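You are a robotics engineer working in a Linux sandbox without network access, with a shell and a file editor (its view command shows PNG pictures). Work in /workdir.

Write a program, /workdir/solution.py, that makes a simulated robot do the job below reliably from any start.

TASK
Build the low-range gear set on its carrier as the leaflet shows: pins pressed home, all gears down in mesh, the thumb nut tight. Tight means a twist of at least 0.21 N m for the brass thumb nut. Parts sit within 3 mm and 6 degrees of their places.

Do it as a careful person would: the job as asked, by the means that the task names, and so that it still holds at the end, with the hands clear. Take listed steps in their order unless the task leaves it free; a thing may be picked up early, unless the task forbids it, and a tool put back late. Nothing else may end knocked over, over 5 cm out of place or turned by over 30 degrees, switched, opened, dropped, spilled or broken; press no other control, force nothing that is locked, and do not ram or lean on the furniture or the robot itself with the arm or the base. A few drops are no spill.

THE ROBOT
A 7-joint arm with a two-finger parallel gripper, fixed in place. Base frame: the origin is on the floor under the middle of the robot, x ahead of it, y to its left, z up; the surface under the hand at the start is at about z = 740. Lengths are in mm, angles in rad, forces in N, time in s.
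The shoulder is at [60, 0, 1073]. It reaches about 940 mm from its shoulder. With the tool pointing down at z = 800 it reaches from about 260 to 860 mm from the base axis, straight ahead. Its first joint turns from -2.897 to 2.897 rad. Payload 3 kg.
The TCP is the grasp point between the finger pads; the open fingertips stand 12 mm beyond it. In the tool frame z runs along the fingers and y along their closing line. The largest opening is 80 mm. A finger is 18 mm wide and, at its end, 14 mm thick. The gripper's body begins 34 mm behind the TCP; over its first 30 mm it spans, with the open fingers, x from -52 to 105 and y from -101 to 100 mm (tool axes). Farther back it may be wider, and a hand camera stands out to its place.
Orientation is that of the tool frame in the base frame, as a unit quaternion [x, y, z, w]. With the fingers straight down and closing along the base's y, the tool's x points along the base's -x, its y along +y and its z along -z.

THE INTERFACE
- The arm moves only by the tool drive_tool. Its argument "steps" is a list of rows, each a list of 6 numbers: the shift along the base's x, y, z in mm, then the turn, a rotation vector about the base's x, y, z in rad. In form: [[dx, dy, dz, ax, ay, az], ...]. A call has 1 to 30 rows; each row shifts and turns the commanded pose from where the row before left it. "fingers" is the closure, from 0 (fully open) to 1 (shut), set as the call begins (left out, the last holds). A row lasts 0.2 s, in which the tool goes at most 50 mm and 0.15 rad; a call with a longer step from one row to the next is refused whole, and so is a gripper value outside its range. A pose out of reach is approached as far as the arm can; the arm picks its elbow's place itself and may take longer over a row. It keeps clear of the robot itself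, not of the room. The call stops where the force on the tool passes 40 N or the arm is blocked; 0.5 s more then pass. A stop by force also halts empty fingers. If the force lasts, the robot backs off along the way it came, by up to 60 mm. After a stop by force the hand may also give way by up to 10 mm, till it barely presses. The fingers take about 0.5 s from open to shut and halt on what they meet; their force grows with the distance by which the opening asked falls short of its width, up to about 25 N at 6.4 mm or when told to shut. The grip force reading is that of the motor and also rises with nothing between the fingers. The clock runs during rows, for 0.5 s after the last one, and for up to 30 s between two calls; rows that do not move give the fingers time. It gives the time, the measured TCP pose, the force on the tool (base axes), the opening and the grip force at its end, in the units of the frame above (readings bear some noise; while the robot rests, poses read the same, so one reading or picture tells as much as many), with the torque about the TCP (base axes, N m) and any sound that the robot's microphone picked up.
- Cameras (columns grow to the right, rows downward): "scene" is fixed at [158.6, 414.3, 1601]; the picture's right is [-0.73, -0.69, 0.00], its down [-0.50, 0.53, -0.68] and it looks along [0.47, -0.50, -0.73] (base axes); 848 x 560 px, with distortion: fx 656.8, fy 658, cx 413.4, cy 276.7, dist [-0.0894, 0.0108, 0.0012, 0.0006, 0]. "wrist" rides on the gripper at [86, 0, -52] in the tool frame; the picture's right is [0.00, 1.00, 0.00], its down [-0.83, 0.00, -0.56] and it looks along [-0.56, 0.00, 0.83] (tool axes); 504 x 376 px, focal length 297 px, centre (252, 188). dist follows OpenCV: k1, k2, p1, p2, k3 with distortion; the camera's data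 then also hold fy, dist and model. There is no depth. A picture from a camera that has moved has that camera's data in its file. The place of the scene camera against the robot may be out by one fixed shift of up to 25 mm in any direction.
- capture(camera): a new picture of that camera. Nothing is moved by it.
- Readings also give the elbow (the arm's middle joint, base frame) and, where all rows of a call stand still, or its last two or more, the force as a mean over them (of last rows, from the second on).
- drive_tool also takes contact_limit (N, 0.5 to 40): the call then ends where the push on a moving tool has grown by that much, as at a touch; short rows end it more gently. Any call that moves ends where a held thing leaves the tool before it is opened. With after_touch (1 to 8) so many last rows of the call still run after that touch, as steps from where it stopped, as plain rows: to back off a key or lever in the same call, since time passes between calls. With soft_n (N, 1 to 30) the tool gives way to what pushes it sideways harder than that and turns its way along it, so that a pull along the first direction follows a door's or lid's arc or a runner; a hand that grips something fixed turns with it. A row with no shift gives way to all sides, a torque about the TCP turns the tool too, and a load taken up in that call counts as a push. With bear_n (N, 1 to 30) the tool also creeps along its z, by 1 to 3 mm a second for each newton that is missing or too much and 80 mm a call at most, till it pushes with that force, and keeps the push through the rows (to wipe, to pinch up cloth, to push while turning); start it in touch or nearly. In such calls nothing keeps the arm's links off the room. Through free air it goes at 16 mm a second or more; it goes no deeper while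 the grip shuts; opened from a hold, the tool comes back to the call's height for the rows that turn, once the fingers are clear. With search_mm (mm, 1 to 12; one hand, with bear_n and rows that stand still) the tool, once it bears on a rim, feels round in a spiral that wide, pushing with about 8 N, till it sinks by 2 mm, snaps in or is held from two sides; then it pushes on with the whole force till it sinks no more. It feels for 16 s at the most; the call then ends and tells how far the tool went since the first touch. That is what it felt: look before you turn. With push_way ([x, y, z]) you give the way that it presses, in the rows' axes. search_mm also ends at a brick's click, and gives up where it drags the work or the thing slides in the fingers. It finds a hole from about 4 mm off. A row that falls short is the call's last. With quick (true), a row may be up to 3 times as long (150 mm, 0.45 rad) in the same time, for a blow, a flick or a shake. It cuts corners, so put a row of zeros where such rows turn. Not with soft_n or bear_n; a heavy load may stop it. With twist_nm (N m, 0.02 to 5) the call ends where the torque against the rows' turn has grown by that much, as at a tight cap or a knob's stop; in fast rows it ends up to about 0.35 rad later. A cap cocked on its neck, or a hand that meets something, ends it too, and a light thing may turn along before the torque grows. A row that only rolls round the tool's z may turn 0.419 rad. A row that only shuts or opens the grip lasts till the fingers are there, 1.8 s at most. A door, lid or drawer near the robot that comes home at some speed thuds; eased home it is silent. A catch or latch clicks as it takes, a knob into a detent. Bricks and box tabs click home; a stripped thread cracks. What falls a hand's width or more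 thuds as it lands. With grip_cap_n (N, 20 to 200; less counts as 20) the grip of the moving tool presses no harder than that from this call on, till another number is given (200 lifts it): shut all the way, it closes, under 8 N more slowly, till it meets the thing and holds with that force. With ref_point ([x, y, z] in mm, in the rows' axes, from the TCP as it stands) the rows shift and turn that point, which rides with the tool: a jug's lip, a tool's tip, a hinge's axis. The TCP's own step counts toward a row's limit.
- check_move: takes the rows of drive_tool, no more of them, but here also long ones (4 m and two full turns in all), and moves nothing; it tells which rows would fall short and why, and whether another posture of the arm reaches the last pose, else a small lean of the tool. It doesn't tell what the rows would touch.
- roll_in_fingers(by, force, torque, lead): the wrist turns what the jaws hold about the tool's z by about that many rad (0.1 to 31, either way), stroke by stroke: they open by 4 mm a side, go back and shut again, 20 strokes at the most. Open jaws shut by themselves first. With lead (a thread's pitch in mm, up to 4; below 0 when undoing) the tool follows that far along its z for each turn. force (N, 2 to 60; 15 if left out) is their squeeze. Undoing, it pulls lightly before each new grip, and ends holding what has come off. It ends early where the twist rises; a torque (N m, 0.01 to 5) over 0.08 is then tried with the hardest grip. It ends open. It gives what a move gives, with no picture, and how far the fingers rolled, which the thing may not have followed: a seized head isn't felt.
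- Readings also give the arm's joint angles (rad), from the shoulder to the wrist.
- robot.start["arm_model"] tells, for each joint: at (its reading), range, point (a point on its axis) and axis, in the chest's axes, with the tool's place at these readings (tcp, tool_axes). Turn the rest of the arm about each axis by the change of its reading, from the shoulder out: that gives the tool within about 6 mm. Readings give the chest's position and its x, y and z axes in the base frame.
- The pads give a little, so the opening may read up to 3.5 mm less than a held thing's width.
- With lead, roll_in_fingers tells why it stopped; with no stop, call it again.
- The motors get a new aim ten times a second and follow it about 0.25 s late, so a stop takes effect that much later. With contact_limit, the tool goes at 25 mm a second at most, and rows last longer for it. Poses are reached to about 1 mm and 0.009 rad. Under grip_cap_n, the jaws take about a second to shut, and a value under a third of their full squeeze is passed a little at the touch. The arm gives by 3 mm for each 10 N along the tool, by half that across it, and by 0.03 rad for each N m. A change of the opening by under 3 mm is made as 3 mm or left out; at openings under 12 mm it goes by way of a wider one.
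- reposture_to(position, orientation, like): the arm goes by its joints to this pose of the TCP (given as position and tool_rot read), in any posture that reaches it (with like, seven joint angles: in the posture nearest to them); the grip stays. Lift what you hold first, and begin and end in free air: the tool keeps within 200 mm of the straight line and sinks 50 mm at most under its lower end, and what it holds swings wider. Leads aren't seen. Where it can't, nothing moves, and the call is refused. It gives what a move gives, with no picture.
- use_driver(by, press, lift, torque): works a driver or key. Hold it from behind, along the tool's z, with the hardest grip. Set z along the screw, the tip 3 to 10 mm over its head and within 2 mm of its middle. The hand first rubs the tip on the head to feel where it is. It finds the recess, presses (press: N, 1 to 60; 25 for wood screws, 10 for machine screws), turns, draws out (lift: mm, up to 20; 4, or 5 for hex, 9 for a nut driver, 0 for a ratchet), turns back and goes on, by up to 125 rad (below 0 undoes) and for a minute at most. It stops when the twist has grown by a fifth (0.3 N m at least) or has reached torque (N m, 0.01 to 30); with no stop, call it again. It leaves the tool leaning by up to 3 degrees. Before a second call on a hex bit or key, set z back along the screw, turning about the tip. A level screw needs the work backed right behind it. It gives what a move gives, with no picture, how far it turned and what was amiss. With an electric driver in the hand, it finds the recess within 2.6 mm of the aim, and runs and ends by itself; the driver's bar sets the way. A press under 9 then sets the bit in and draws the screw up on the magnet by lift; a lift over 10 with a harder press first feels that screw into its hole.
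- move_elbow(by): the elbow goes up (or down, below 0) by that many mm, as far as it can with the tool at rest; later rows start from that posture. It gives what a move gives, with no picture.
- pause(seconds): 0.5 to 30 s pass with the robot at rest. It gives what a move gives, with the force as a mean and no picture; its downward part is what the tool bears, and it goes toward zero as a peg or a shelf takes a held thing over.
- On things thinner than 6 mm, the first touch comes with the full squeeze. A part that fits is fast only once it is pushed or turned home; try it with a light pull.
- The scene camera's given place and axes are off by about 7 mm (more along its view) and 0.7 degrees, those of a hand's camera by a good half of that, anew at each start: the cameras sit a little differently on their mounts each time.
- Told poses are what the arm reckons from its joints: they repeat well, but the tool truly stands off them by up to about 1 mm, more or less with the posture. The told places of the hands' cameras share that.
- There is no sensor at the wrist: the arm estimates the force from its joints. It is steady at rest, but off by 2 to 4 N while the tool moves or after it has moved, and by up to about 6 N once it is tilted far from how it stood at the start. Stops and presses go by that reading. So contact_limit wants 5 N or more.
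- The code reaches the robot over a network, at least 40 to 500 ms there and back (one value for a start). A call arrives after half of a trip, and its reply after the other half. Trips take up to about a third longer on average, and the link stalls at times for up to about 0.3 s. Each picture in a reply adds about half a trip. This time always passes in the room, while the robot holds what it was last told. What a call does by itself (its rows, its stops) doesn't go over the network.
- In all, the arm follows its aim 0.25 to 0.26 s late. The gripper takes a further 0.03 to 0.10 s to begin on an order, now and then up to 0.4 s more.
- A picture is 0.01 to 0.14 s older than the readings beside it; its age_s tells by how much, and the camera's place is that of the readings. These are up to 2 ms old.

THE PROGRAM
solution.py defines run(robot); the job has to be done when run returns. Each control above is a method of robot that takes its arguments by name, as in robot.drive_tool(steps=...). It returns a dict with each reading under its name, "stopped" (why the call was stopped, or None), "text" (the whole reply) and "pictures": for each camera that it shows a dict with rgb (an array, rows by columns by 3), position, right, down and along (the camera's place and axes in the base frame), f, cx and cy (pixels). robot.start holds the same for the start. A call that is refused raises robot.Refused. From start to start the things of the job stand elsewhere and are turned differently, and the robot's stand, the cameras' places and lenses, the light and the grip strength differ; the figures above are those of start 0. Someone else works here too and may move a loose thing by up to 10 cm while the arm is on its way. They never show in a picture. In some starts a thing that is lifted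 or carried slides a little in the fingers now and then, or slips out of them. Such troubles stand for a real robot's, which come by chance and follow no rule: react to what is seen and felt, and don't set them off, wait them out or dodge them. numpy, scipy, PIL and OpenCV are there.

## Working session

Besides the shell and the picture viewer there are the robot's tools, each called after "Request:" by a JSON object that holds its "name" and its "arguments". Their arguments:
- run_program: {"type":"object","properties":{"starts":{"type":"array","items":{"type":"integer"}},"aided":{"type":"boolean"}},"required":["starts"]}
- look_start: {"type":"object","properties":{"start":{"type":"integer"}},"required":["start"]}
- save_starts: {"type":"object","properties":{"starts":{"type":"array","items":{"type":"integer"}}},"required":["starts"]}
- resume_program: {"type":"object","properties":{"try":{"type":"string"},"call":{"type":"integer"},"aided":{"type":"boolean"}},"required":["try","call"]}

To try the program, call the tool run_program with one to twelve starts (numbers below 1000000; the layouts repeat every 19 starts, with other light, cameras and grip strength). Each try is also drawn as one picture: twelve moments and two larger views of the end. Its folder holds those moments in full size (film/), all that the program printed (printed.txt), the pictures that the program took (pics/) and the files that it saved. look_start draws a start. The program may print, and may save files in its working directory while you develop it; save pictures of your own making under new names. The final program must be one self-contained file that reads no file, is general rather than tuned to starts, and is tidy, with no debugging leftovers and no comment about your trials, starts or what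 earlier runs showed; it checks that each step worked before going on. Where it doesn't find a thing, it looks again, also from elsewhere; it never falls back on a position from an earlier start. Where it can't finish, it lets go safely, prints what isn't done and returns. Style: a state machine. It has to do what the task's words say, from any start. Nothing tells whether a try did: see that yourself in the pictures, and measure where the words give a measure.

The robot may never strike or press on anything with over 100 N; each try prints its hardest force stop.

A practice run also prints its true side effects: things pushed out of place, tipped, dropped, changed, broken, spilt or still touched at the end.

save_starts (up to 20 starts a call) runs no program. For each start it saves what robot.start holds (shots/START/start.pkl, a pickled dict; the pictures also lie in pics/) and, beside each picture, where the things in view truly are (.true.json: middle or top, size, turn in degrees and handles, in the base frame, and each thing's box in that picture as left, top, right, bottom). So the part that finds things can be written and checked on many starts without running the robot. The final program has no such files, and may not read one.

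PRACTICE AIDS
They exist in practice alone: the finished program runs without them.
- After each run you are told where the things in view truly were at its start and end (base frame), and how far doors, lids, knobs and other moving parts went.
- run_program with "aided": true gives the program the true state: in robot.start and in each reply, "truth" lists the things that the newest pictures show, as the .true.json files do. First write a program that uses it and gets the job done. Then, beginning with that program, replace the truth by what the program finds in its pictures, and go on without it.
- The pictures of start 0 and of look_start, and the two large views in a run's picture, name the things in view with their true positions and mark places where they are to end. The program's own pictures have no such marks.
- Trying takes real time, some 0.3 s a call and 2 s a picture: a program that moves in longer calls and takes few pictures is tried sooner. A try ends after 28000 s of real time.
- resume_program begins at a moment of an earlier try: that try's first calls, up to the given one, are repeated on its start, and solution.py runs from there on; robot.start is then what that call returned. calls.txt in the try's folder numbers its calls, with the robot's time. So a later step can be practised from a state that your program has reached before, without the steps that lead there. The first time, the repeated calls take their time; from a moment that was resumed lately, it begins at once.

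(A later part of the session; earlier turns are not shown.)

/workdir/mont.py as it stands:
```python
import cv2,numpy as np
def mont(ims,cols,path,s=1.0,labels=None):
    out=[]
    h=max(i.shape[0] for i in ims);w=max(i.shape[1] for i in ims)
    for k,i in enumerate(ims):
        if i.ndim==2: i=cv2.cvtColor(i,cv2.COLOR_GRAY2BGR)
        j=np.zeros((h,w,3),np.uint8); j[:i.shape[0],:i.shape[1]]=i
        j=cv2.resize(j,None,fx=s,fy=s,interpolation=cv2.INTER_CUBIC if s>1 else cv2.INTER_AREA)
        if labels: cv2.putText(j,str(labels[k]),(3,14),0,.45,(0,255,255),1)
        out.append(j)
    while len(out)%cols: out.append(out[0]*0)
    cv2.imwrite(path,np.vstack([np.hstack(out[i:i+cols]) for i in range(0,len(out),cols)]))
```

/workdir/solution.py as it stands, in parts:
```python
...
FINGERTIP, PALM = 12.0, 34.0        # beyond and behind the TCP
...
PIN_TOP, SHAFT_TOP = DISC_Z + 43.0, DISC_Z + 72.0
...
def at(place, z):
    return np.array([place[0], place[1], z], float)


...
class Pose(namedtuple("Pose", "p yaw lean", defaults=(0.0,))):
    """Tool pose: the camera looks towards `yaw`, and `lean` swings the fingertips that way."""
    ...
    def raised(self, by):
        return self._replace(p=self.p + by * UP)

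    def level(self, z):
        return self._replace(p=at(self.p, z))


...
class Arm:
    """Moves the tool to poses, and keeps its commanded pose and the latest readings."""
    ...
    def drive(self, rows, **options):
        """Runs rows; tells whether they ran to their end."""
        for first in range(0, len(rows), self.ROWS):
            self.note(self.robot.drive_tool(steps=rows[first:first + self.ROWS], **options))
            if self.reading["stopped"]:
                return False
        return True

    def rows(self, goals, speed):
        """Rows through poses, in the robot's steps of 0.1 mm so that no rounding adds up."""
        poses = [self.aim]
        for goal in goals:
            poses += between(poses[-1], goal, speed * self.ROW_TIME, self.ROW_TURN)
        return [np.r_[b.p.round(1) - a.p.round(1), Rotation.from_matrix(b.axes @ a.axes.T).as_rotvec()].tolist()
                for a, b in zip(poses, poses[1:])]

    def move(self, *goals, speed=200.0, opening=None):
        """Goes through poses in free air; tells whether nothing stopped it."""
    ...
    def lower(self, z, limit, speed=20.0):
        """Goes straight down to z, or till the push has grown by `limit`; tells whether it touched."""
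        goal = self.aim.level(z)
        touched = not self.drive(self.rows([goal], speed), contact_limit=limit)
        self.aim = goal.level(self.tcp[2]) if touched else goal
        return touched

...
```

```bash
cd /workdir && cat src/25_bench.py src/30_arm.py
```

```text
# ---------------------------------------------------------------- planning

def box_points(low, high, step=12.0):
    """Points on the faces of a box."""
    ticks = [np.linspace(a, b, int((b - a) / step) + 2) for a, b in zip(low, high)]
    points = np.stack(np.meshgrid(*ticks), -1).reshape(-1, 3)
    return points[((points == low) | (points == high)).any(1)]


# The palm, the gripper's body, its plug, the camera and the wrist, in the tool frame.
HAND = np.vstack([box_points((-18, -103, -50), (18, 103, -PALM)),
                  box_points((-33, -103, -100), (33, 103, -52), 18),
                  box_points((-53, -15, -100), (-28, 15, -44)),
                  box_points((33, -28, -90), (108, 28, -42)),
                  box_points((-55, -55, -260), (55, 55, -110), 35)])


def finger_points(opening):
    edges = [np.linspace(corners[k], corners[k + 2], 9) for side in (-1, 1)
             for corners in [finger_corners(opening, side)] for k in (0, 1, 4, 5)]
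    return np.vstack(edges + [edge * [0, 1, 1] for edge in edges])


def stretch(pose):
    """Distance from the shoulder to the wrist with the tool at a pose."""
    z = pose.axes[:, 2]
    span = pose.p - 207.0 * z - SHOULDER
    return float(np.hypot(span @ z, np.linalg.norm(np.cross(span, z)) - 88.0))


def yaws_at(place, yaw, period):
    """The yaws that equal a given one up to a period and that the wrist can take at a place."""
    low, high = azimuth(place) + np.array(YAW_RANGE)
    return np.arange(low + (yaw - low) % period, high, period)


def parking_lean(kind, upright):
    """The lean at which to set down a part that would stand at the lean `upright`, and whether it then stands."""
    least = 0.88 - np.arccos((8 - kind.grip) / 69)      # any further, and the gripper's plug meets the table
    slack = 0.0 if kind is PIN else 0.5                 # from this much tilt, the part rocks upright
    quarters = max(np.ceil((least - slack - upright) / (PI / 2)), 0)
    return float(np.clip(upright + quarters * PI / 2, least, max(LEANS))), quarters == 0


LEANS = (0.0, -0.25, 0.25, -0.45, 0.42, -0.65)
NO_LOAD = np.zeros((0, 3))

Grasp = namedtuple("Grasp", "part pose opening room")


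class Hold(namedtuple("Hold", "offset turn points")):
    """A held part's foot, its turn from the tool's yaw, and its surface, in the tool frame."""

    def pose(self, foot, yaw):
        return Pose(foot - Pose(foot, yaw).axes @ self.offset, yaw)


class Bench:
    """What stands where on the table, and where the hand has room."""

    def __init__(self, centre, turn):
        self.centre, self.turn = centre, turn
        self.plate = Block(centre, PLATE_Z, (PLATE_HALF, PLATE_HALF), turn)
        self.table = self.leaflet = self.rack = None
        self.parts, self.fitted = [], []

    def is_open(self, points):
        """Whether places are on the table and off the base plate and the leaflet's stand."""
        blocks = [block for block in (self.plate, self.leaflet) if block]
        return np.all([self.table.beside(points) < 0] + [block.beside(points) > 0 for block in blocks], 0)

    def shows(self, view, point):
        ray = np.linspace(point, view.place, 40)
        hidden = self.leaflet is not None and self.leaflet.distance(ray).min() < 0
        return self.is_open(point) and np.linalg.norm(point - view.place) < 560 and not hidden

    def missing(self, wanted):
        return Counter(wanted) - Counter(part.kind for part in self.parts)

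    def update(self, views, wanted):
        """Finds the furniture and the standing parts anew."""
        if self.table is None:
            towards = azimuth(self.centre)
            self.table, self.leaflet = find_table(views, self.centre, towards + wrap(self.turn - towards, PI / 2))
        self.rack = find_rack(views, self.table, self.is_open) or self.rack
        racked = [Part(PIN, slot_foot(self.rack, slot), slot=slot) for slot in RACK_SLOTS if self.rack]
        self.parts = [part for part in self.parts if part.stray] + [pin for pin in racked if is_racked(views, pin)]
        found = [(part, view) for kind in self.missing(wanted) for view in views
                 for part in find_parts(view, kind, view.lift(view.middle, TABLE_Z), 330)
                 if part.score > kind.likeness and self.shows(view, part.foot)]
        found.sort(key=lambda f: ((f[0].kind is PIN) - (f[0].kind is CROSS),
                                  apart(f[0].foot, f[1].place) / 1500 - f[0].score))
        for part, _ in found:
            if part.kind is PIN and any(block.beside(part.foot) < 20 for block in self.obstacles()):
                continue
            if all(apart(part.foot, other.middle) > 16 + 10 * other.stray for other in self.parts):
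                self.parts.append(part)

    def obstacles(self, but=None):
        wall = self.table.centre + (self.table.half[0] + 100) * heading(self.table.turn)
        blocks = [self.plate, self.leaflet, self.rack, Block(wall, np.inf, (100, 2000), self.table.turn),
                  Block(self.centre, RIM_Z, radius=RIM_OUTER), Block(self.centre, SHAFT_TOP, radius=10)]
        blocks += [Block(self.centre + BOLT_CIRCLE * way, PLATE_Z + 7, radius=9)
                   for way in heading(self.turn + PI / 4 + np.arange(4) * PI / 2)]
        return [block for block in blocks if block] + [
            block for part in self.parts + self.fitted if part is not but for block in part.blocks()]

    def suspects(self, views):
        """Places where the views show something on the mat or the plate that isn't accounted for."""
        grid = level_grid(at(self.table.centre, TABLE_Z + 7), max(self.table.half), 3.0)
        strange = np.zeros(grid.shape[:2], np.float32)
        for view in views:
            thing = view.free - view.classes["ground"]
            for block in self.obstacles():
                if block is not self.plate and block.top < np.inf and block.beside(view.place) < 600:
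                    cv2.fillConvexPoly(thing, cv2.convexHull(view.project(block.corners(5)).astype(np.int32)), 0)
            near = np.linalg.norm(grid - view.place, axis=-1) < 520
            strange = np.maximum(strange, cv2.GaussianBlur(view.sample(thing, grid), (0, 0), 1.3) * near)
        strange = ((strange > 0.5) & (self.table.beside(grid) < -15)).astype(np.uint8)
        count, labels = cv2.connectedComponents(strange)
        return [grid[labels == k].mean(0) for k in range(1, count) if np.count_nonzero(labels == k) > 12]

    def room(self, pose, opening, obstacles, load=NO_LOAD):
        """The least gap between the hand, with its load, and the obstacles; the body's gap counts half."""
        body, fingers = (pose.p + points @ pose.axes.T for points in (HAND, np.vstack([finger_points(opening), load])))
        near = [block for block in obstacles if block.beside(pose.p) < 300]
        return min([body[:, 2].min() - TABLE_Z] + [block.distance(body).min() / 2 for block in near]
                   + [block.distance(fingers).min() for block in near])

    def plan_views(self, place):
        """Up to four poses from which the camera sees a place from different sides."""
        obstacles = self.obstacles()
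        for height in (140.0, 200.0, 290.0):
            poses = [Pose(at(place - (0.67 * height - 51) * heading(yaw), TABLE_Z + height), yaw)
                     for yaw in yaws_at(place, azimuth(place), PI / 4)]
            poses = [pose for pose in poses if stretch(pose) < FULL_STRETCH and self.room(pose, MAX_OPENING, obstacles) > 8]
            if len(poses) >= 3:
                break
        return [poses[k] for k in np.linspace(0, len(poses) - 1, min(len(poses), 4)).round().astype(int)]

    def plan_grasp(self, found):
        """The grasp with the most room; it leans only to right a part, or where an upright hand can't get at it."""
        obstacles, towards = self.obstacles(but=found), azimuth(found.foot)
        yaws = (yaws_at(found.foot, towards, PI / 16) if found.axis[2] == 1 else
                yaws_at(found.foot, np.arctan2(found.axis[1], found.axis[0]), PI))
        best, best_worth = None, -np.inf
        for lean in LEANS:
            if best_worth > 6:
                break
            for part, yaw, play in product(found.either_way_up(), yaws, (18.0, 9.0)):
                pose = part.grip_pose(yaw, lean)
                if stretch(pose) > FULL_STRETCH:
                    continue
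                room = self.room(pose, part.kind.width + play, obstacles)
                left = parking_lean(part.kind, lean - part.tilt(yaw))[0] - lean + part.tilt(yaw)
                worth = (min(room, 10) + 3 * min(room - 3, 0) + 0.1 * play - 0.5 * abs(yaw - towards) - 10 * abs(left)
                         - (4 + 2 * abs(lean) if lean else 0) - max(stretch(pose) - EASY_STRETCH, 0) / 2)
                if worth > best_worth:
                    best, best_worth = Grasp(part, pose, part.kind.width + play, room), worth
        return best

    def plan_parking(self, grasp, hold):
        """The pose that sets a held part down, upright if it can, at the nearest roomy spot."""
        obstacles, part = self.obstacles(), grasp.part
        lean, _ = parking_lean(part.kind, grasp.pose.lean - part.tilt(grasp.pose.yaw))
        spots = at(SHOULDER, TABLE_Z) + np.vstack([distance * heading(azimuth(part.foot) + np.arange(-1.5, 1.5, 0.05))
                                                   for distance in range(420, 640, 30)])
        gaps = np.min([block.beside(spots) - (60 if block.top > RIM_Z else 0) for block in obstacles]
                      + [-self.table.beside(spots) - 60], 0) - np.abs(part.kind.shell()).max()
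        for spot in spots[np.argsort(0.03 * np.linalg.norm(spots - part.foot, axis=1) - np.minimum(gaps, 45))]:
            for yaw in sorted(azimuth(spot) + np.array([-PI, PI]) / 2, key=lambda yaw: abs(yaw - grasp.pose.yaw)):
                load = hold.points @ Pose(spot, yaw, lean).axes.T
                pose = Pose(spot - at(load.mean(0), load[:, 2].min()), yaw, lean)
                if self.room(pose, grasp.opening, obstacles, hold.points) > 6:
                    return pose, spot
        return None

    def route(self, start, goal, opening, load=NO_LOAD):
        """Poses from start to goal: up, across at the lowest height that clears everything, and down."""
        obstacles = self.obstacles()
        lowest = TABLE_Z + 45 + load[:, 2].max() if len(load) else CARRY_Z
        for z in np.arange(lowest, SURVEY_Z + 15, 15):
            corners = [start.level(max(z, start.p[2])), goal.level(max(z, goal.p[2]))]
            wanted = np.clip(min(self.room(pose, opening, obstacles, load) for pose in corners) - 1, 6, 12)
            if all(self.room(pose, opening, obstacles, load) > wanted for pose in between(*corners, 15, 0.15)):
                break
        return corners + [goal]


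# ---------------------------------------------------------------- the arm

class Arm:
    """Moves the tool to poses, and keeps its commanded pose and the latest readings."""

    ROW_TIME, ROW_TURN, ROWS = 0.2, 0.14, 30
    STILL = [0.0] * 6

    def __init__(self, robot):
        self.robot = robot
        self.reading = robot.start
        self.mount, self.cast = np.zeros(6), 1.0
        self.aim = self.measured()
        self.heard = []

    @property
    def tcp(self):
        return np.array(self.reading["position"], float)

    @property
    def axes(self):
        return Rotation.from_quat(self.reading["tool_rot"]).as_matrix()

    @property
    def opening(self):
        return self.reading["grip_width"]

    def measured(self):
        """The measured pose, its yaw unwound by the last joint's angle."""
        axes = self.axes
        yaw = np.arctan2(-axes[0, 1], axes[1, 1])
        unwound = azimuth(self.tcp) - self.reading["joint angles"][6]
        return Pose(self.tcp, unwound + wrap(yaw - unwound), np.arctan2(-axes[2, 0], -axes[2, 2]))

    def note(self, reading):
        self.reading = reading
        self.heard += re.findall("snap|pop", str(reading.get("heard")))

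    def look(self):
        view = View(self.robot.capture(camera="wrist")["pictures"]["wrist"], self.mount, self.cast)
        view.hide_fingers(self.tcp, self.axes, self.opening)
        return view

    def drive(self, rows, **options):
        """Runs rows; tells whether they ran to their end."""
        for first in range(0, len(rows), self.ROWS):
            self.note(self.robot.drive_tool(steps=rows[first:first + self.ROWS], **options))
            if self.reading["stopped"]:
                return False
        return True

    def rows(self, goals, speed):
        """Rows through poses, in the robot's steps of 0.1 mm so that no rounding adds up."""
        poses = [self.aim]
        for goal in goals:
            poses += between(poses[-1], goal, speed * self.ROW_TIME, self.ROW_TURN)
        return [np.r_[b.p.round(1) - a.p.round(1), Rotation.from_matrix(b.axes @ a.axes.T).as_rotvec()].tolist()
                for a, b in zip(poses, poses[1:])]

    def move(self, *goals, speed=200.0, opening=None):
        """Goes through poses in free air; tells whether nothing stopped it."""
        options = {} if opening is None else {"fingers": 1 - opening / MAX_OPENING}
        done = self.drive(self.rows(goals, speed) + [self.STILL], **options)
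        goal, here = goals[-1], self.measured()
        near = np.linalg.norm(here.p - goal.p) < 1.2 and np.abs(self.axes - goal.axes).max() < 0.015
        self.aim = goal if done and near else here
        return done

    def lower(self, z, limit, speed=20.0):
        """Goes straight down to z, or till the push has grown by `limit`; tells whether it touched."""
        goal = self.aim.level(z)
        touched = not self.drive(self.rows([goal], speed), contact_limit=limit)
        self.aim = goal.level(self.tcp[2]) if touched else goal
        return touched

    @property
    def crooked(self):
        """Whether the elbow has wandered off the plane of shoulder and hand."""
        return abs(self.reading["joint angles"][2]) > 0.65

    def straighten(self):
        joints, towards = self.reading["joint angles"], azimuth(self.tcp)
        like = [towards, 0.3, 0.0, joints[3], 0.0, joints[5], towards - self.aim.yaw]
        with suppress(self.robot.Refused):
            self.note(self.robot.reposture_to(position=self.reading["position"],
                                              orientation=self.reading["tool_rot"], like=like))
            self.aim = self.measured()

    def set_opening(self, opening):
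        self.drive([self.STILL] * 2, fingers=1 - opening / MAX_OPENING)

    def feel_in(self, force):
        """Feels round for the hole under the held part and pushes it in."""
        self.drive([self.STILL] * 3, bear_n=force, search_mm=4)
        self.aim = self.measured()

    def screw(self, torque):
        """Screws the nut between the open jaws down; tells whether it met that torque."""
        self.note(self.robot.roll_in_fingers(by=20, lead=NUT_PITCH, torque=torque))
        self.aim = self.measured()
        return "torque asked" in (self.reading["stopped"] or "")
```

```bash
cd /workdir && cat src/40_job.py; cat spy.py; cat ed.py last.sh rep.py lg.py t11.py
```

```text
# ---------------------------------------------------------------- the job

class Stuck(Exception):
    """The job can't go on."""


class Job:
    """The state machine: each state is a method that returns the next one."""

    def __init__(self, robot):
        self.robot = robot
        self.arm = Arm(robot)
        self.todo = [kind for kind in BUILD_ORDER for _ in range(kind.count)]
        self.tries = Counter()
        self.loose, self.suspects = [], []
        self.bench = self.part = self.grasp = self.hold = self.target = self.place = None

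    def count_try(self, what, most):
        """Counts the tries at something for the part in turn, and gives up after the most."""
        key = (what, len(self.todo))
        self.tries[key] += 1
        if self.tries[key] > most:
            raise Stuck(f"too many tries to {what}")
        return self.tries[key]

    def tidy_posture(self):
        arm, bench = self.arm, self.bench
        high = arm.aim.level(max(arm.aim.p[2], CARRY_Z + 20))
        if arm.crooked and bench.room(high.raised(-50), arm.opening, bench.obstacles()) > 10 and arm.move(high):
            arm.straighten()

    def travel(self, goal, opening):
        """Takes the empty hand to a pose; tells whether it got there."""
        up, over, goal = self.bench.route(self.arm.aim, goal, opening)
        if not self.arm.move(up, speed=120):
            return False
        self.tidy_posture()
        return self.arm.move(over, goal, opening=opening)

    def convey(self, goal):
        """Takes the held part to a pose; tells whether both got there."""
        path = self.bench.route(self.arm.aim, goal, self.arm.opening, self.hold.points)
        return self.arm.move(*path, speed=100) and self.holding()

    def holding(self):
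        return abs(self.arm.opening - self.part.kind.width) < 3

    def locate_carrier(self):
        arm = self.arm
        centre, _ = find_plate(View(self.robot.start["pictures"]["scene"]))
        towards = azimuth(centre)
        arm.move(Pose(at(centre - 100 * heading(towards), SURVEY_Z), towards))
        views = [arm.look()]
        centre, _ = find_plate(views[0])
        for yaw in towards + np.array([-1.5, 0.0, 1.5, 3.0]):
            arm.move(Pose(at(centre, SHAFT_TOP + 30), yaw))
            views.append(arm.look())
        centre, turn, arm.mount, share = fit_carrier(views, centre)
        grey = np.median([view.sample(view.rgb, (centre + 25 * spokes(60))[None]) for view in views], (0, 1, 2))
        arm.cast = grey / grey.mean()
        self.bench = Bench(centre, turn)
        return self.survey

    def survey(self):
        self.count_try("find the parts", 8)
        arm, towards = self.arm, azimuth(self.bench.centre)
        arm.move(arm.aim.level(SURVEY_Z))
        views = []
        for distance, swing in SURVEY_STOPS:
            arm.move(Pose(at(SHOULDER + distance * heading(towards + swing), SURVEY_Z), towards + swing),
                     opening=MAX_OPENING)
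            views.append(arm.look())
            if arm.crooked:
                arm.straighten()
        self.bench.update(views, self.todo)
        self.suspects = self.bench.suspects(views)
        return self.examine

    def examine(self):
        """Seeks the parts that aren't standing anywhere, by close looks at what else the survey saw."""
        arm, bench = self.arm, self.bench
        missing = bench.missing(self.todo)
        if not (missing and self.suspects):
            return self.choose
        self.suspects.sort(key=lambda place: -apart(place, self.part.foot if self.part else bench.centre))
        place = self.suspects.pop()
        views = [arm.look() for pose in bench.plan_views(place) if self.travel(pose, MAX_OPENING)]
        if len(views) > 1:
            near = [block for block in bench.obstacles() if block.beside(place) < 100]
            part = max((fit_pose(views, kind, place, near) for kind in missing), key=lambda part: part.score)
            self.seen = part
            if part.score > 0.45:
                bench.parts.append(part)
        return self.examine

    def choose(self):
        if not self.todo:
            return self.finish
        plans = [(part, self.bench.plan_grasp(part)) for part in self.bench.parts if part.kind is self.todo[0]]
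        plans = [(part, grasp) for part, grasp in plans if grasp]
        if not plans:
            return self.survey
        self.part, self.grasp = max(plans, key=lambda plan: 30 * (plan[0].stray or plan[0] is self.part)
                                    + min(plan[1].room, 10) - 20 * abs(plan[1].pose.lean))
        return self.sight

    def sight(self):
        self.count_try("get hold of the part", 14)
        arm, bench, part, kind = self.arm, self.bench, self.part, self.part.kind
        if not self.travel(self.grasp.pose.raised(95 if kind is RING else 50), self.grasp.opening):
            return self.survey
        if part.stray:
            return self.pick
        view = arm.look()
        if part.slot is not None:
            rack, share = fit_rack([view], bench.rack)
            part.foot = slot_foot(rack, part.slot)
            if share < 0.3 or not is_racked([view], part):
                return self.survey
        else:
            seen = [p for p in find_parts(view, kind, part.foot, 20)
                    if p.score > kind.likeness and apart(p.foot, part.foot) < 12]
            if not seen:
                return self.doubt
            part.foot, part.turn = seen[0].foot, seen[0].turn
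            refine(view, part)
        self.grasp = self.grasp._replace(pose=part.grip_pose(*self.grasp.pose[1:]))
        return self.pick

    def doubt(self):
        """The part isn't as it seemed: has its place examined."""
        self.bench.parts.remove(self.part)
        self.suspects = [at(self.part.middle, TABLE_Z + 10)]
        return self.examine

    def pick(self):
        arm, part, pose = self.arm, self.grasp.part, self.grasp.pose
        arm.move(pose.raised(30), speed=120)
        if arm.lower(pose.p[2], 8) and arm.tcp[2] > pose.p[2] + 3:
            return self.doubt
        arm.set_opening(0)
        if not self.holding():
            arm.set_opening(self.grasp.opening)
            return self.doubt
        offset = (part.foot - arm.tcp) @ arm.axes
        offset[1] = -RING_WALL if part.kind is RING else 0.0
        self.hold = Hold(offset, part.turn - arm.measured().yaw, (part.points - arm.tcp) @ arm.axes)
        self.bench.parts.remove(self.part)
        if not (arm.move(pose.raised(25), speed=60) and self.holding()):
            return self.lost
        return self.park if pose.lean or part.axis[2] < 1 else self.carry

    def park(self):
        arm = self.arm
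        pose, spot = self.bench.plan_parking(self.grasp, self.hold)
        if pose.lean < min(LEANS):
            if not self.convey(Pose(at(pose.p, SHAFT_TOP), pose.yaw)):
                return self.lost
            self.tidy_posture()
        if not self.convey(pose.raised(22)):
            return self.lost
        arm.lower(pose.p[2] - 1, 6, 10)
        arm.set_opening(self.grasp.opening)
        self.part = Part(self.part.kind, spot, self.hold.turn + pose.yaw)
        self.bench.parts.append(self.part)
        return self.choose

    def lost(self):
        self.count_try("carry the part", 8)
        return self.park if self.holding() else self.survey

    def yaw_over(self, place):
        """The yaw over a pin's place that keeps the shaft on the camera's side of the hand."""
        middle = azimuth(place) + np.mean(YAW_RANGE)
        outward = np.arctan2(*(place - self.bench.centre)[1::-1])
        return middle + np.clip(wrap(outward - middle), *(YAW_RANGE - np.mean(YAW_RANGE)))

    def fitting_yaw(self):
        kind, middle = self.part.kind, azimuth(self.target) + np.mean(YAW_RANGE)
        if kind.count > 1:
            return self.yaw_over(self.target)
        if kind is NUT:
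            return middle
        yaws = yaws_at(self.target, self.bench.turn - (self.hold.turn if kind is CROSS else 0), PI / 2)
        return yaws[np.abs(yaws - middle).argmin()]

    def carry(self):
        bench, kind = self.bench, self.part.kind
        places = pin_places(bench.centre, bench.turn) if kind.count > 1 else [bench.centre]
        self.target = at(places[self.todo.count(kind) - 1], kind.seat)
        over = self.hold.pose(at(self.target, SHAFT_TOP + 20 + 0.3 * kind.radius), self.fitting_yaw())
        share = min((PLATE_HALF + 50 + kind.radius) / max(apart(self.part.foot, bench.centre), 1), 1)
        beside = self.hold.pose(at(bench.centre + share * (self.part.foot - bench.centre), TABLE_Z), over.yaw)
        low = bench.route(self.arm.aim, beside, self.arm.opening, self.hold.points)[1]
        return self.align if self.convey(low) and self.convey(over) else self.lost

    def align(self):
        arm, bench, kind = self.arm, self.bench, self.part.kind
        self.place = self.target + refit_carrier(arm.look(), bench.centre) - bench.centre
        near = self.hold.pose(at(self.place, kind.entry + 20), arm.aim.yaw)
        return self.fit if arm.move(near, speed=100) and self.holding() else self.lost

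    def fit(self):
        """Lowers the held part as far as the hand can go, feeling for the hole or the mesh on the way."""
        arm, kind = self.arm, self.part.kind
        grip, yaw = self.hold.offset[2], arm.aim.yaw
        lowest = kind.seat + grip - 1.5
        enough = kind.seat + grip + min(11, 0.55 * (kind.entry - kind.seat))
        if kind.count == 1 and lowest < SHAFT_TOP - PALM + 1.5:
            lowest = SHAFT_TOP - PALM + 1.5
            enough = lowest + 1.5
        if kind is NUT:
            enough = SHAFT_TOP + grip - 3
        for twist in (0, 1, -1, 0.5, -0.5) if kind in (PLANET, RING) else (0, 0):
            if twist:
                arm.move(arm.aim.level(max(arm.tcp[2] + 3, PIN_TOP - 6 + grip)), speed=40)
                arm.move(self.hold.pose(self.place, yaw + 2.1 * twist / kind.radius).level(arm.aim.p[2]))
            arm.lower(lowest, 10, 12)
            if arm.tcp[2] > kind.entry + grip + 6:
                break
            if arm.tcp[2] > enough and kind is not RING and self.holding():
                arm.feel_in(10)
            if arm.tcp[2] < enough and self.holding():
                arm.set_opening(kind.width + 9)
                return self.tighten if kind is NUT else self.check_seat
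            if not self.holding():
                break
        return self.lost

    def feel_top(self, pose, opening, top):
        """Touches a part from above, with the jaws astride its bore; tells how far its top is above `top`."""
        arm = self.arm
        arm.move(arm.aim.level(pose.p[2]), speed=100)
        arm.move(pose, opening=opening)
        arm.lower(top + FINGERTIP - 2, 8, 12)
        return arm.tcp[2] - FINGERTIP - top

    def check_seat(self):
        arm, kind = self.arm, self.part.kind
        held, top = arm.aim, kind.seat + kind.height
        highs = [0.0]
        if kind is RING:
            across = Pose(2 * self.place - held.p, held.yaw)
            highs = [self.feel_top(pose.level(SHAFT_TOP + 20), 0, top) for pose in (across, held)]
        elif kind in (SUN, PLANET, CROSS):
            highs = [self.feel_top(held.raised(20), 21, top)]
        self.highs = highs
        arm.move(arm.aim.level(SHAFT_TOP + 25), speed=100)
        if max(highs) > 2:
            self.count_try("seat the part", 4)
            arm.set_opening(kind.width + 9)
            arm.lower(max(kind.seat + highs[-1] + self.hold.offset[2], held.p[2]), 8)
            arm.set_opening(0)
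            arm.move(arm.aim.level(max(arm.tcp[2], PIN_TOP - 6 + kind.grip)), speed=30)
            return self.fit
        self.bench.fitted.append(Part(kind, self.target))
        self.todo.pop(0)
        if kind is PIN:
            self.loose.append(self.target)
        return self.press_pins

    def press_pins(self):
        arm = self.arm
        if "pop" in arm.heard:
            self.count_try("press the pins home", 4)
            self.loose = [part.foot for part in self.bench.fitted if part.kind is PIN]
            if self.part.kind is BUSH:
                self.loose = [self.target]
        arm.heard.clear()
        if not self.loose:
            return self.choose
        place = self.loose.pop()
        pose = Pose(at(place, PIN_TOP + FINGERTIP), self.yaw_over(place))
        arm.move(pose.level(SHAFT_TOP + 25), opening=0)
        arm.move(pose.raised(6), speed=100)
        arm.lower(pose.p[2] - 7, 32, 8)
        self.pressed = arm.reading
        arm.move(pose.level(SHAFT_TOP + 25), speed=100)
        return self.press_pins

    def tighten(self):
        self.count_try("tighten the nut", 6)
        arm = self.arm
        arm.move(Pose(at(self.target, max(arm.tcp[2], NUT.seat + 20)), arm.aim.yaw))
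        return self.check_seat if arm.screw(NUT_TORQUE) else self.tighten

    def finish(self):
        self.arm.move(self.arm.aim.level(SURVEY_Z))

    def run(self):
        state = self.locate_carrier
        try:
            while state:
                state = state()
        except Stuck as why:
            print(why)


def run(robot):
    Job(robot).run()

import pickle as _pk, time as _tm, traceback as _tb
np.set_printoptions(precision=1, suppress=True, linewidth=200)
class Spy:
    def __init__(s, r):
        s._r = r; s.start = r.start; s.Refused = r.Refused; s.log = []; s.tag = ''; s.info = {}; s.truth = []; s._add('start', {}, r.start)
    def _add(s, name, kw, rep):
        d = {k: v for k, v in rep.items() if k != 'pictures'}
        d['pictures'] = {c: {**p, 'rgb': cv2.imencode('.png', np.asarray(p['rgb']))[1]} for c, p in rep.get('pictures', {}).items()}
        d['info'] = _pk.loads(_pk.dumps(s.info))
        if name == 'reposture_to': print('      ok reposture', np.array(rep['position']) - kw['position'], s.log[-1][3].get('joint angles'), rep['joint angles'], rep['time_s'] - s.log[-1][3].get('time_s', 0))
        if name == 'capture': s.truth = rep.get('truth') or []
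        s.log.append((name, s.tag, kw, d))
        if name != 'start' and (rep.get('stopped') or 'heard' in rep.get('text', '')):
            print('      #%d' % (len(s.log) - 1), {k: v for k, v in kw.items() if k != 'steps'}, rep.get('position'), rep.get('contact_force'), rep.get('grip_width'), str(rep['stopped']).split(': ')[-1].replace('the force on the tool ','')[:30], rep.get('heard', ''))
    def __getattr__(s, name):
        f = getattr(s._r, name)
        def g(**kw):
            rep = f(**kw); s._add(name, kw, rep); return rep
        return g
    def nearest(s, kind, ref):
        T = sorted([t for t in s.truth if t['name'] == _NM.get(kind.name, kind.name)], key=lambda t: np.linalg.norm(t['centre'] - ref))
        return T[0] if T else None
_NM = {'pin': 'planet pin', 'bush': 'bronze bush', 'thumb nut': 'brass thumb nut'}
def _inhand(job):
    arm = job.arm; ref = arm.tcp + arm.axes @ job.hold.offset + job.part.kind.height / 2 * UP
    t = job.robot.nearest(job.part.kind, ref)
    return ((t['centre'] - ref) @ arm.axes, t['tilt']) if t else (np.zeros(3), -1)
def _blk(b): return b and (b.centre, b.top, b.half, b.turn, b.radius, b.wedge)
HOOK = None
def run(robot):
    spy = Spy(robot); job = Job(spy); state = job.locate_carrier; arm = job.arm
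    def info():
        B = job.bench
        spy.info = dict(mount=arm.mount, cast=arm.cast, kind=job.part and job.part.kind.name, foot=job.part and job.part.foot, hold=job.hold and tuple(job.hold)[:2], target=job.target, centre=B and B.centre, turn=B and B.turn, left=len(job.todo))
        if B and B.table and spy.tag in ('survey', 'examine', 'sight'):
            spy.info.update(table=_blk(B.table), leaflet=_blk(B.leaflet), rack=_blk(B.rack), parts=[(p.kind.name, p.foot, p.turn, p.score, p.slot, p.stray, p.axis) for p in B.parts], fitted=[(p.kind.name, p.foot) for p in B.fitted], suspects=job.suspects, todo=[k.name for k in job.todo])
    try:
        while state:
            name = spy.tag = state.__name__; info(); job.seen = job.pressed = job.highs = None
            print('%4.0f #%d' % (arm.reading['time_s'], len(spy.log) - 1), name, job.todo[0].name if job.todo else '', len(job.todo), *((job.part.foot, np.array([*job.grasp.pose[1:], job.grasp.room])) if name == 'pick' else (job.hold.offset, arm.opening) if name in ('carry', 'fit', 'park') else ()))
            state = state(); nxt = state and state.__name__
            if name == 'align': print('      truth inhand %s tilt %d' % _inhand(job))
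            if job.seen:
                p = job.seen; t = spy.nearest(p.kind, p.middle)
                print('      seen', p.kind.name, p.middle, 'tilt %.0f score %.2f' % (np.degrees(np.arccos(p.axis[2])), p.score), 'true', t and (t['centre'], t['tilt']))
            if job.pressed: print('      ok press', job.pressed['position'][2], job.pressed['contact_force'][2])
            if job.highs and job.highs != [0.0]: print('      ok highs' if max(job.highs) < 2 else '      HIGH', np.array(job.highs))
            if nxt == 'lost' and arm.opening < 3:
                spy.tag = 'x_lost'; spy.capture(camera='scene'); known = [p.middle for p in job.bench.parts + job.bench.fitted]
                print('      FELL', [(t['centre'], t['tilt']) for t in spy.truth if t['name'] == _NM.get(job.part.kind.name, job.part.kind.name) and all(np.linalg.norm(t['centre'] - k) > 8 for k in known)], 'from', job.part.foot, 'centre', job.bench.centre)
            if len(spy.log) > 1300: print('too long'); break
            if HOOK: state = HOOK(job, name, state)
    except Exception: print(_tb.format_exc())
    finally:
        _pk.dump(spy.log, open('log.pkl', 'wb')); print(' ' * 3000)
def sub(path, old, new):
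    path={'c':'src/10_core.py','s':'src/20_see.py','b':'src/25_bench.py','a':'src/30_arm.py','j':'src/40_job.py'}.get(path,path)
    s=open(path).read(); assert s.count(old)==1,(path,old,s.count(old)); open(path,'w').write(s.replace(old,new))
def between(path, a, b, new):
    path={'c':'src/10_core.py','s':'src/20_see.py','b':'src/25_bench.py','a':'src/30_arm.py','j':'src/40_job.py'}.get(path,path)
    s=open(path).read(); i=s.index(a); k=s.index(b,i) if b else len(s); open(path,'w').write(s[:i]+new+s[k:])
ls -d /workdir/runs/* | tail -1
import sys,glob,re
# compact report: only unusual events
for d in sorted(sum([glob.glob('/workdir/runs/'+a+('' if '_' in a else '_*')) for a in sys.argv[1:]],[])):
    print('==',d[14:]); cur=''; out=[]; pops={}
    for l in open(d+'/printed.txt'):
        l=l.rstrip()
        if not l: continue
        m=re.match(r' *(\d+) #(\d+) (\w+) (.*?) ?(\d+)( |$)',l)
        if m:
            st,kind,left=m[3],m[4].replace(' gear','').split(' ')[-1],m[5]; cur=f'{st} {kind}{left}'
            if st not in('locate_carrier','calibrate','choose','sight','pick','carry','align','fit','check_seat','press_pins','tighten','finish','check_nut','examine') and not(st=='survey' and int(m[2])<14): print(f'  #{m[2]} {cur}')
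            continue
        s=l.strip()
        if s.startswith('truth'):
            v=[float(x) for x in re.findall(r'-?\d+\.?\d*',s.split('[')[1])]
            if max(map(abs,v[:3]))>2.4 or v[3]>2: print('  ',cur,s[6:])
        elif s.startswith('refit') or s.startswith('ok '): pass
        elif s.startswith('#'):
            if 'pop' in s: pops.setdefault(st+' '+kind,[]).append(s.split()[0])
            if 'changed by' in s or 'None' in s or 'twist at the wrist' in s: continue
            print('  ',cur,re.sub(r"[{}',]",'',s)[:150])
        else: print('  ',cur,s[:170])
    print('   pops:',{k:' '.join(v) for k,v in pops.items()})
from dev import *
for a in sys.argv[1:]:
    d,lo,hi=a.split(':'); L=pickle.load(open('runs/'+d+'/log.pkl','rb')); print(d)
    for i in range(int(lo),int(hi)+1):
        n,t,kw,r=L[i]
        if 'position' not in r: print(i,t,n); continue
        A=Rotation.from_quat(r['tool_rot']).as_matrix()
        print(i,t,len(kw.get('steps',[])),r['position'],'y%.2f l%.2f'%(np.arctan2(-A[0,1],A[1,1]),np.arctan2(-A[2,0],-A[2,2])),np.round(r['joint angles'],1).tolist(),r['contact_force'],r['grip_width'],(r['stopped'] or '')[18:50],r.get('heard',''),[k+str(r[k]) for k in r if 'short' in k or 'reach' in k] or '')
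from dev import *
ims=[];lab=[]
for a in sys.argv[1:]:
    d,*ii=a.split(':'); V=load('runs/'+d)
    for i in ii:
        v=min(V,key=lambda v:abs(v.i-int(i))+(v.cam!='wrist')*.5); ims.append(cv2.resize(bgr(v),(504,376))); lab.append(f'{d} {v.i} {v.tag}')
mont(ims,4,'v/a.png',.75,lab)
```

```bash
cd /workdir && sed -n 320,350p src/10_core.py; cat dev.py; ls runs; python3 rep.py 016
```

```text
        yield circle(hole, HOLE_R, BRIGHT, 24)


def fit_carrier(views, centre):
    """Finds the bare carrier and the hand camera's mount together from views all round it."""
    turns = np.arange(0, PI / 2, 0.02)
    holes = np.array([pin_places(centre, turn) for turn in turns])
    shade = sum(view.sample(cv2.GaussianBlur(view.rgb, (0, 0), 4), holes).sum((1, 2)) for view in views)
    turn = turns[shade.argmin()]

    def model(values):
        for view in views:
            view.remount(values[3:])
            for edge in carrier_edges(view, values[:2], values[2]):
                yield view, edge

    values, share = fit_edges(model, np.r_[centre[:2], turn, np.zeros(6)], (14, 9, 5, 3, 2, 1.5),
                              spread=[20, 20, 0.2, 4, 4, 4, 7, 7, 7])
    return at(values, DISC_Z), values[2], values[3:], share


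def refit_carrier(view, centre):
    """The carrier's middle as the arm reckons it in its present posture."""
    def model(values):
        return [(view, circle(at(values, RIM_Z), RIM_INNER, BRIGHT, 90)),
                (view, circle(at(values, RIM_Z), RIM_OUTER, -BRIGHT, 90))]

    values, share = fit_edges(model, centre[:2], (4, 2.5, 1.5), spread=[1, 1])
    return at(values, DISC_Z) if share > 0.25 and apart(values, centre) < 2 else centre
import glob,pickle,time,sys
from mont import mont
for _f in sorted(glob.glob('/workdir/src/*.py')): exec(compile(open(_f).read(),_f,'exec'))
np.set_printoptions(precision=2,suppress=True,linewidth=170)
KN={k.name:k for k in BUILD_ORDER}
TN={'pin':'planet pin','bush':'bronze bush','thumb nut':'brass thumb nut'}
def load(d,mount=None,cast=1.):
    L=pickle.load(open(d+'/log.pkl','rb')); out=[]; st=None; auto=mount is None
    for i,(name,tag,kw,r) in enumerate(L):
        if 'position' in r: st=r
        inf=r.get('info') or {}
        if auto and inf: mount,cast=inf['mount'],inf['cast']
        for c,p in r['pictures'].items():
            v=View({**p,'rgb':cv2.imdecode(p['rgb'],1)},mount if c=='wrist' else None,cast if c=='wrist' else 1.); v.cam=c; v.tag=tag; v.truth=r.get('truth'); v.st=st; v.i=i; v.info=inf; v.kind=KN.get(inf.get('kind'))
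            v.tcp=np.array(st['position']); v.tool=Rotation.from_quat(st['tool_rot']).as_matrix()
            if c=='wrist': v.hide_fingers(v.tcp,v.tool,st['grip_width'])
            out.append(v)
    return out
def bgr(v): return v.rgb[...,::-1].clip(0,255).astype(np.uint8).copy()
def dots(im,v,X,s=1,col=(0,255,0)):
    for u in v.project(np.reshape(X,(-1,3))): cv2.circle(im,tuple(((u+.5)*s-.5).round().astype(int).tolist()),1 if s>1 else 0,col,-1)
def drawmap(B,g=None,c=None,half=300,s=.8):
    c=B.centre if c is None else c; grid=level_grid(at(c,740),half,1/s); im=np.full(grid.shape,255,np.uint8)
    for b in B.obstacles(): im[b.beside(grid)<0]=(200,200,200) if b.wedge else (0,0,0) if b.top>2000 else (255-int(2*(b.top-740)),120,60)
    if g:
        for P,col in((HAND[HAND[:,2]>-60],(0,0,255)),(finger_points(g.opening),(0,160,0))):
            for q in g.pose.p+P@g.pose.axes.T: cv2.circle(im,tuple(((q-grid[0,0])[1::-1]*s).astype(int).tolist()),0,col,-1)
    return im[::-1,::-1].copy()
NT={TN.get(k.name,k.name):k for k in BUILD_ORDER}
def bench_of(inf):
    B=Bench(inf['centre'],inf['turn'])
    for k in ('table','leaflet','rack'): setattr(B,k,inf.get(k) and Block(*inf[k]))
    B.parts=[Part(KN[p[0]],*p[1:]) for p in inf.get('parts',[])]; B.fitted=[Part(KN[p[0]],p[1]) for p in inf.get('fitted',[])]
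    return B
def groups(V,tag='examine'):
    G=[]
    for v in V:
        if v.tag!=tag or v.cam!='wrist': continue
        if G and v.i-G[-1][-1].i<=4 and len(v.info.get('suspects',[]))==len(G[-1][-1].info.get('suspects',[])): G[-1].append(v)
        else: G.append([v])
    return G
002_start0
003_start0
004_start0
005_start0
006_start0
007_start1
007_start10
007_start12
007_start13
007_start16
007_start18
007_start3
007_start5
007_start7
007_start9
008_start0
009_start0
009_start2
010_start2
011_start1
011_start11
011_start14
011_start15
011_start4
011_start6
011_start8
011_start9
012_start14
012_start4
013_start0
014_start2
016_start1
016_start8
016_start9
== 016_start1
   align pin17 inhand [ -0.5  -0.3 -73.4] tilt 1
   align pin16 inhand [55.4 18.1 29.9] tilt 0
   align pin15 inhand [41.1 39.6 29.6] tilt 0
   align pin14 inhand [39.7 38.7 29.8] tilt 0
   fit pin14 #95 bear_n: 10 search_mm: 4 [452.8 519.8 811.6] [1.0 -0.1 1.5] 9.2 it sank and bears again or is snap
   align bush13 inhand [ -1.7  -0.6 -32.6] tilt 0
   align bush12 inhand [ -1.5  -0.9 -31.4] tilt 0
   align bush11 inhand [ -1.5  -0.2 -32.4] tilt 0
  #166 park bush10
   align bush10 inhand [ -1.   -0.3 -31.8] tilt 0
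   align bearing9 inhand [-0.7  0.5 -5.6] tilt 0
  #204 park sun8
   align sun8 inhand [-0.5  0.8 -7.4] tilt 0
   align planet7 inhand [ -0.   -0.8 -34.6] tilt 0
   align planet6 inhand [ -1.1  -0.1 -33.8] tilt 0
   align planet5 inhand [ -1.   -0.5 -34.2] tilt 1
   align planet4 inhand [ -0.4  -0.3 -34.1] tilt 0
   align ring3 inhand [ -2.    0.5 -48.5] tilt 0
  #359 park cross2
  #365 doubt cross2
   examine cross2 seen carrier cross [175.7 653.  753.2] tilt 175 score 0.18 true ([201.0, 678.0, 752.0], 0)
  #377 survey cross2
   align cross2 inhand [-1.3  1.  -5.3] tilt 0
   pops: {'fit bush': '#113 #132 #153', 'fit planet': '#256', 'fit ring': '#327'}
== 016_start8
   align pin17 inhand [ -0.3  -0.7 -73.6] tilt 0
   fit pin17 #40 bear_n: 10 search_mm: 4 [637.7 90.9 812.3] [-0.3 0.6 -1.0] 9.5 it sank and bears again or is
   align pin16 inhand [49.9 22.5 30.7] tilt 0
   fit pin16 #64 bear_n: 10 search_mm: 4 [582.6 94.1 812.1] [-2.1 -0.7 0.4] 9.4 it sank and bears again or is
   align pin15 inhand [39.8 38.1 31.4] tilt 0
   align pin14 inhand [40.8 37.2 30.8] tilt 0
   align bush13 inhand [  2.   -0.6 -32. ] tilt 1
   fit bush13 #122 bear_n: 10 search_mm: 4 [639.6 91.8 806.3] [-3.7 -0.4 0.3] 15.5 it sank and bears again or is pop
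   align bush12 inhand [  1.4   0.2 -32.5] tilt 1
   fit bush12 #142 bear_n: 10 search_mm: 4 [581.0 91.3 805.6] [-2.4 0.6 1.3] 15.5 it sank and bears again or is pop
   carry bush11 #158  [762.3 29.6 816.1] [-0.7 -1.9 0.0] 0.0 the held thing left the tool;
   carry bush11 FELL [([762.0, -14.0, 750.0], 98)] from [776.4  20.5 740. ] centre [611.  120.6 780. ]
  #159 lost bush11
  #159 survey bush11
   examine bush11 seen bush [762.8 -13.8 751. ] tilt 101 score 0.77 true ([762.0, -14.0, 750.0], 98)
  #192 park bush11
  #201 doubt bush11
   examine bush11 seen bush [494.9 -28.7 768.2] tilt 42 score 0.37 true ([488.0, -28.0, 756.0], 0)
   align bush11 inhand [ -0.1  -0.1 -31.6] tilt 0
  #231 survey bush10
   align bush10 inhand [  1.6  -0.7 -32.4] tilt 1
   fit bush10 #261 bear_n: 10 search_mm: 4 [639.6 149.9 805.6] [-3.2 -0.2 0.8] 15.5 it sank and bears again or is
   align bearing9 inhand [ 2.   0.  -6.4] tilt 0
   align sun8 inhand [ 3.2  1.1 -8.5] tilt 1
   fit sun8 #292 bear_n: 10 search_mm: 4 [610.0 121.0 819.2] [0.0 1.2 -2.9] 51.8 it sank and bears again or is
   align planet7 inhand [  1.2  -0.9 -34.2] tilt 0
   align planet6 inhand [  0.    0.7 -34.1] tilt 0
   align planet5 inhand [  1.8   0.3 -34. ] tilt 0
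   fit planet5 #361 bear_n: 10 search_mm: 4 [580.0 147.9 806.8] [1.4 0.7 1.0] 35.1 it sank and bears again or is
   align planet4 inhand [  1.8  -2.1 -35.1] tilt 0
   align ring3 inhand [  1.1  -1.9 -48. ] tilt 1
   press_pins cross2 Traceback (most recent call last):
   press_pins cross2 File "solution.py", line 1273, in run
   press_pins cross2 state = state(); nxt = state and state.__name__
   press_pins cross2 File "solution.py", line 1196, in press_pins
   press_pins cross2 self.count_try("press the pins home", 4)
   press_pins cross2 ~~~~~~~~~~~~~~^^^^^^^^^^^^^^^^^^^^^^^^^^
   press_pins cross2 File "solution.py", line 954, in count_try
   press_pins cross2 raise Stuck(f"too many tries to {what}")
   press_pins cross2 <run_path>.Stuck: too many tries to press the pins home
   pops: {'press_pins pin': '#46', 'fit bush': '#122 #142 #225', 'fit planet': '#326 #360', 'fit ring': '#416', 'press_pins cross': '#440 #457 #474 #491'}
== 016_start9
   pick pin17 #33  [631.5 -228.8 810.5] [-0.8 -0.4 0.5] 0.0 the held thing left the tool;
   pick pin17 FELL [([630.0, -228.0, 770.0], 0)] from [ 631.6 -228.6  744. ] centre [559.2  69.1 780. ]
  #34 lost pin17
  #34 survey pin17
   align pin17 inhand [  1.3   0.  -73.5] tilt 0
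   press_pins pin16 #66 contact_limit: 32 [588.8 97.8 836.3] [-1.5 -0.7 1.7] 0.0 passed its limit at 40 N (the  snap
   align pin16 inhand [40.  41.1 31.2] tilt 0
   align pin15 inhand [54.9 17.9 30.5] tilt 0
   align pin14 inhand [41.  38.5 29.6] tilt 0
   fit pin14 #120 bear_n: 10 search_mm: 4 [533.6 96.7 811.4] [0.4 -0.2 3.6] 9.2 it sank and bears again or is snap
   align bush13 inhand [  1.5  -0.8 -33.2] tilt 0
   align bush12 inhand [  0.1  -0.2 -32.9] tilt 0
   align bush11 inhand [ -2.1   0.4 -32. ] tilt 1
   align bush10 inhand [ -2.5   0.1 -33.4] tilt 0
   align bearing9 inhand [-1.4  0.8 -5.5] tilt 0
   align sun8 inhand [-1.4  1.  -7.9] tilt 0
   align planet7 inhand [ -0.9  -0.3 -34.2] tilt 0
   align planet6 inhand [ -0.7  -0.1 -33.9] tilt 0
   align planet5 inhand [ -0.5  -0.5 -34.4] tilt 0
   align planet4 inhand [ -1.3  -0.  -35.7] tilt 0
   fit planet4 #338 bear_n: 10 search_mm: 4 [532.4 99.2 806.3] [-0.3 -2.2 0.2] 35.3 it sank and bears again or is pop
   align ring3 inhand [ -1.8   0.9 -48.5] tilt 1
   align cross2 inhand [-2.1  0.2 -5.4] tilt 0
   pops: {'fit bush': '#138 #156 #175 #196', 'fit planet': '#268 #303 #338'}
```

```bash
cd /workdir && d=$(ls -d runs/016*8); echo $d; tail -70 $d/printed.txt | cut -c1-170
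```

```text
runs/016_start8
      truth inhand [  1.8  -2.1 -35.1] tilt 0
 754 #394 fit planet gear 4 [ 0.4  0.  17.5] 35.7
 761 #396 check_seat planet gear 4
      #399 {'contact_limit': 8} [639.7, 149.5, 823.1] [-1.7, -1.4, 1.0] 20.7 changed by as much as was aske 
      ok highs [1.1]
 765 #400 press_pins ring gear 3
 765 #400 choose ring gear 3
 765 #400 sight ring gear 3
 769 #403 pick ring gear 3 [497.7 314.8 740. ] [ 0.6  0.  28.8]
 776 #407 carry ring gear 3 [  0.5 -59.5  16.4] 11.1
 783 #409 align ring gear 3
      truth inhand [  1.1  -1.9 -48. ] tilt 1
 784 #411 fit ring gear 3 [  0.5 -59.5  16.4] 11.2
      #416 {'fingers': 0.75} [551.7, 120.4, 820.0] [-1.5, -0.6, -1.3] 20.0 None pop, pop
 793 #416 check_seat ring gear 3
      #422 {'contact_limit': 8} [551.9, 119.7, 822.7] [-1.2, 0.2, 1.2] 0.0 changed by as much as was aske 
      ok highs [0.8 0.7]
 811 #423 press_pins carrier cross 2
      #426 {'contact_limit': 32} [640.1, 148.9, 835.7] [-5.7, -0.7, 13.7] 0.0 None snap
      ok press 835.7 13.7
 818 #427 press_pins carrier cross 2
      ok press 835.6 16.2
 826 #431 press_pins carrier cross 2
      ok press 835.6 19.8
 833 #435 press_pins carrier cross 2
      #439 {'contact_limit': 32} [640.4, 91.5, 835.7] [-4.8, -2.3, 16.5] 0.0 None snap
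      #440 {} [638.5, 92.6, 876.5] [0.1, -0.8, -0.2] 0.0 None pop
      ok press 835.7 16.5
 846 #440 press_pins carrier cross 2
      ok press 835.8 16.2
 854 #444 press_pins carrier cross 2
      ok press 835.8 16.1
 862 #448 press_pins carrier cross 2
      ok press 835.5 17.7
 869 #452 press_pins carrier cross 2
      #456 {'contact_limit': 32} [639.8, 92.3, 835.6] [-8.7, 0.0, 16.3] 0.0 None snap
      #457 {} [639.1, 92.3, 877.1] [-1.3, 0.4, -1.7] 0.0 None pop
      ok press 835.6 16.3
 882 #457 press_pins carrier cross 2
      ok press 835.7 14.1
 890 #461 press_pins carrier cross 2
      ok press 835.6 16.5
 898 #465 press_pins carrier cross 2
      ok press 835.7 19.0
 906 #469 press_pins carrier cross 2
      #473 {'contact_limit': 32} [640.4, 92.4, 835.7] [-4.6, -0.7, 15.2] 0.0 None snap
      #474 {} [639.6, 93.0, 876.5] [-1.2, -0.6, -2.0] 0.0 None pop
      ok press 835.7 15.2
 918 #474 press_pins carrier cross 2
      ok press 835.8 16.2
 926 #478 press_pins carrier cross 2
      ok press 835.7 17.8
 934 #482 press_pins carrier cross 2
      ok press 835.6 19.9
 942 #486 press_pins carrier cross 2
      #490 {'contact_limit': 32} [639.8, 91.6, 835.7] [-5.2, -0.5, 15.3] 0.0 None snap
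      #491 {} [639.0, 92.2, 876.6] [-0.4, -0.1, -0.4] 0.0 None pop
      ok press 835.7 15.3
 954 #491 press_pins carrier cross 2
Traceback (most recent call last):
  File "solution.py", line 1273, in run
    state = state(); nxt = state and state.__name__
  File "solution.py", line 1196, in press_pins
    self.count_try("press the pins home", 4)
    ~~~~~~~~~~~~~~^^^^^^^^^^^^^^^^^^^^^^^^^^
  File "solution.py", line 954, in count_try
    raise Stuck(f"too many tries to {what}")
<run_path>.Stuck: too many tries to press the pins home

                                                                                                                                                                          
```

```bash
cd /workdir && python3 lg.py 016_start8:435:441 && cat > exp3.py <<'EOF'

np.set_printoptions(precision=1, suppress=True, linewidth=200)
def run(robot):
    arm = Arm(robot)
    import sys
    place = np.array([639.2, 92.2, 0]); yaw = arm.aim.yaw
    print(arm.aim)
    def st(tag): print('  ', tag, arm.tcp, np.array(arm.reading['contact_force']), arm.heard); arm.heard.clear()
    pose = Pose(at(arm.aim.p, PIN_TOP + FINGERTIP), yaw)
    for variant in 'ABBBCCAADDEEAB':
        print(variant)
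        p = pose._replace(yaw=yaw + (0.6 if variant == 'D' else 0))
        arm.move(p.level(SHAFT_TOP + 25), opening=0)
        arm.move(p.raised(6), speed=100); st('over')
        arm.lower(p.p[2] - (5 if variant == 'E' else 7), 32, 8); st('press')
        if variant == 'B':
            for k in range(3):
                arm.drive(arm.rows([arm.aim.raised(3)], 10) + [arm.STILL]); arm.aim = arm.aim.raised(3); st('up')
        if variant == 'C':
            g = Pose(at(arm.tcp, p.p[2] + 2), p.yaw)
            arm.move(g, speed=15); st('up')
        arm.move(p.level(SHAFT_TOP + 25), speed=100); st('end')
EOF
cat src/*.py exp3.py > solution.py
```

```text
016_start8
435 press_pins 4 [582.4, 92.5, 877.0] y-2.71 l0.00 [-0.5, 0.3, 0.6, 2.3, -0.3, 0.6, -3.2] [-2.8, 1.2, -0.2] 0.0   
436 press_pins 30 [636.2, 92.9, 876.8] y-0.52 l-0.01 [0.2, 0.4, -0.1, 2.1, 0.0, 0.7, 0.7] [-2.2, -0.5, 0.5] 0.0   
437 press_pins 3 [639.1, 92.5, 876.8] y-0.79 l-0.00 [0.3, 0.4, -0.1, 2.1, 0.1, 0.7, 0.9] [-2.7, -0.2, -0.5] 0.0   
438 press_pins 3 [640.0, 91.8, 841.5] y-0.79 l0.00 [0.3, 0.5, -0.1, 2.1, 0.1, 0.6, 0.9] [-1.2, -1.0, 0.8] 0.0   
439 press_pins 9 [640.4, 91.5, 835.7] y-0.79 l0.01 [0.3, 0.5, -0.1, 2.1, 0.1, 0.6, 0.9] [-4.8, -2.3, 16.5] 0.0  snap 
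440 press_pins 4 [638.5, 92.6, 876.5] y-0.78 l0.00 [0.3, 0.4, -0.1, 2.1, 0.1, 0.7, 0.9] [0.1, -0.8, -0.2] 0.0  pop 
441 press_pins 13 [639.3, 148.4, 877.2] y0.78 l-0.01 [0.1, 0.4, 0.2, 2.0, -0.1, 0.7, -0.4] [-2.4, 0.4, 0.3] 0.0   
```

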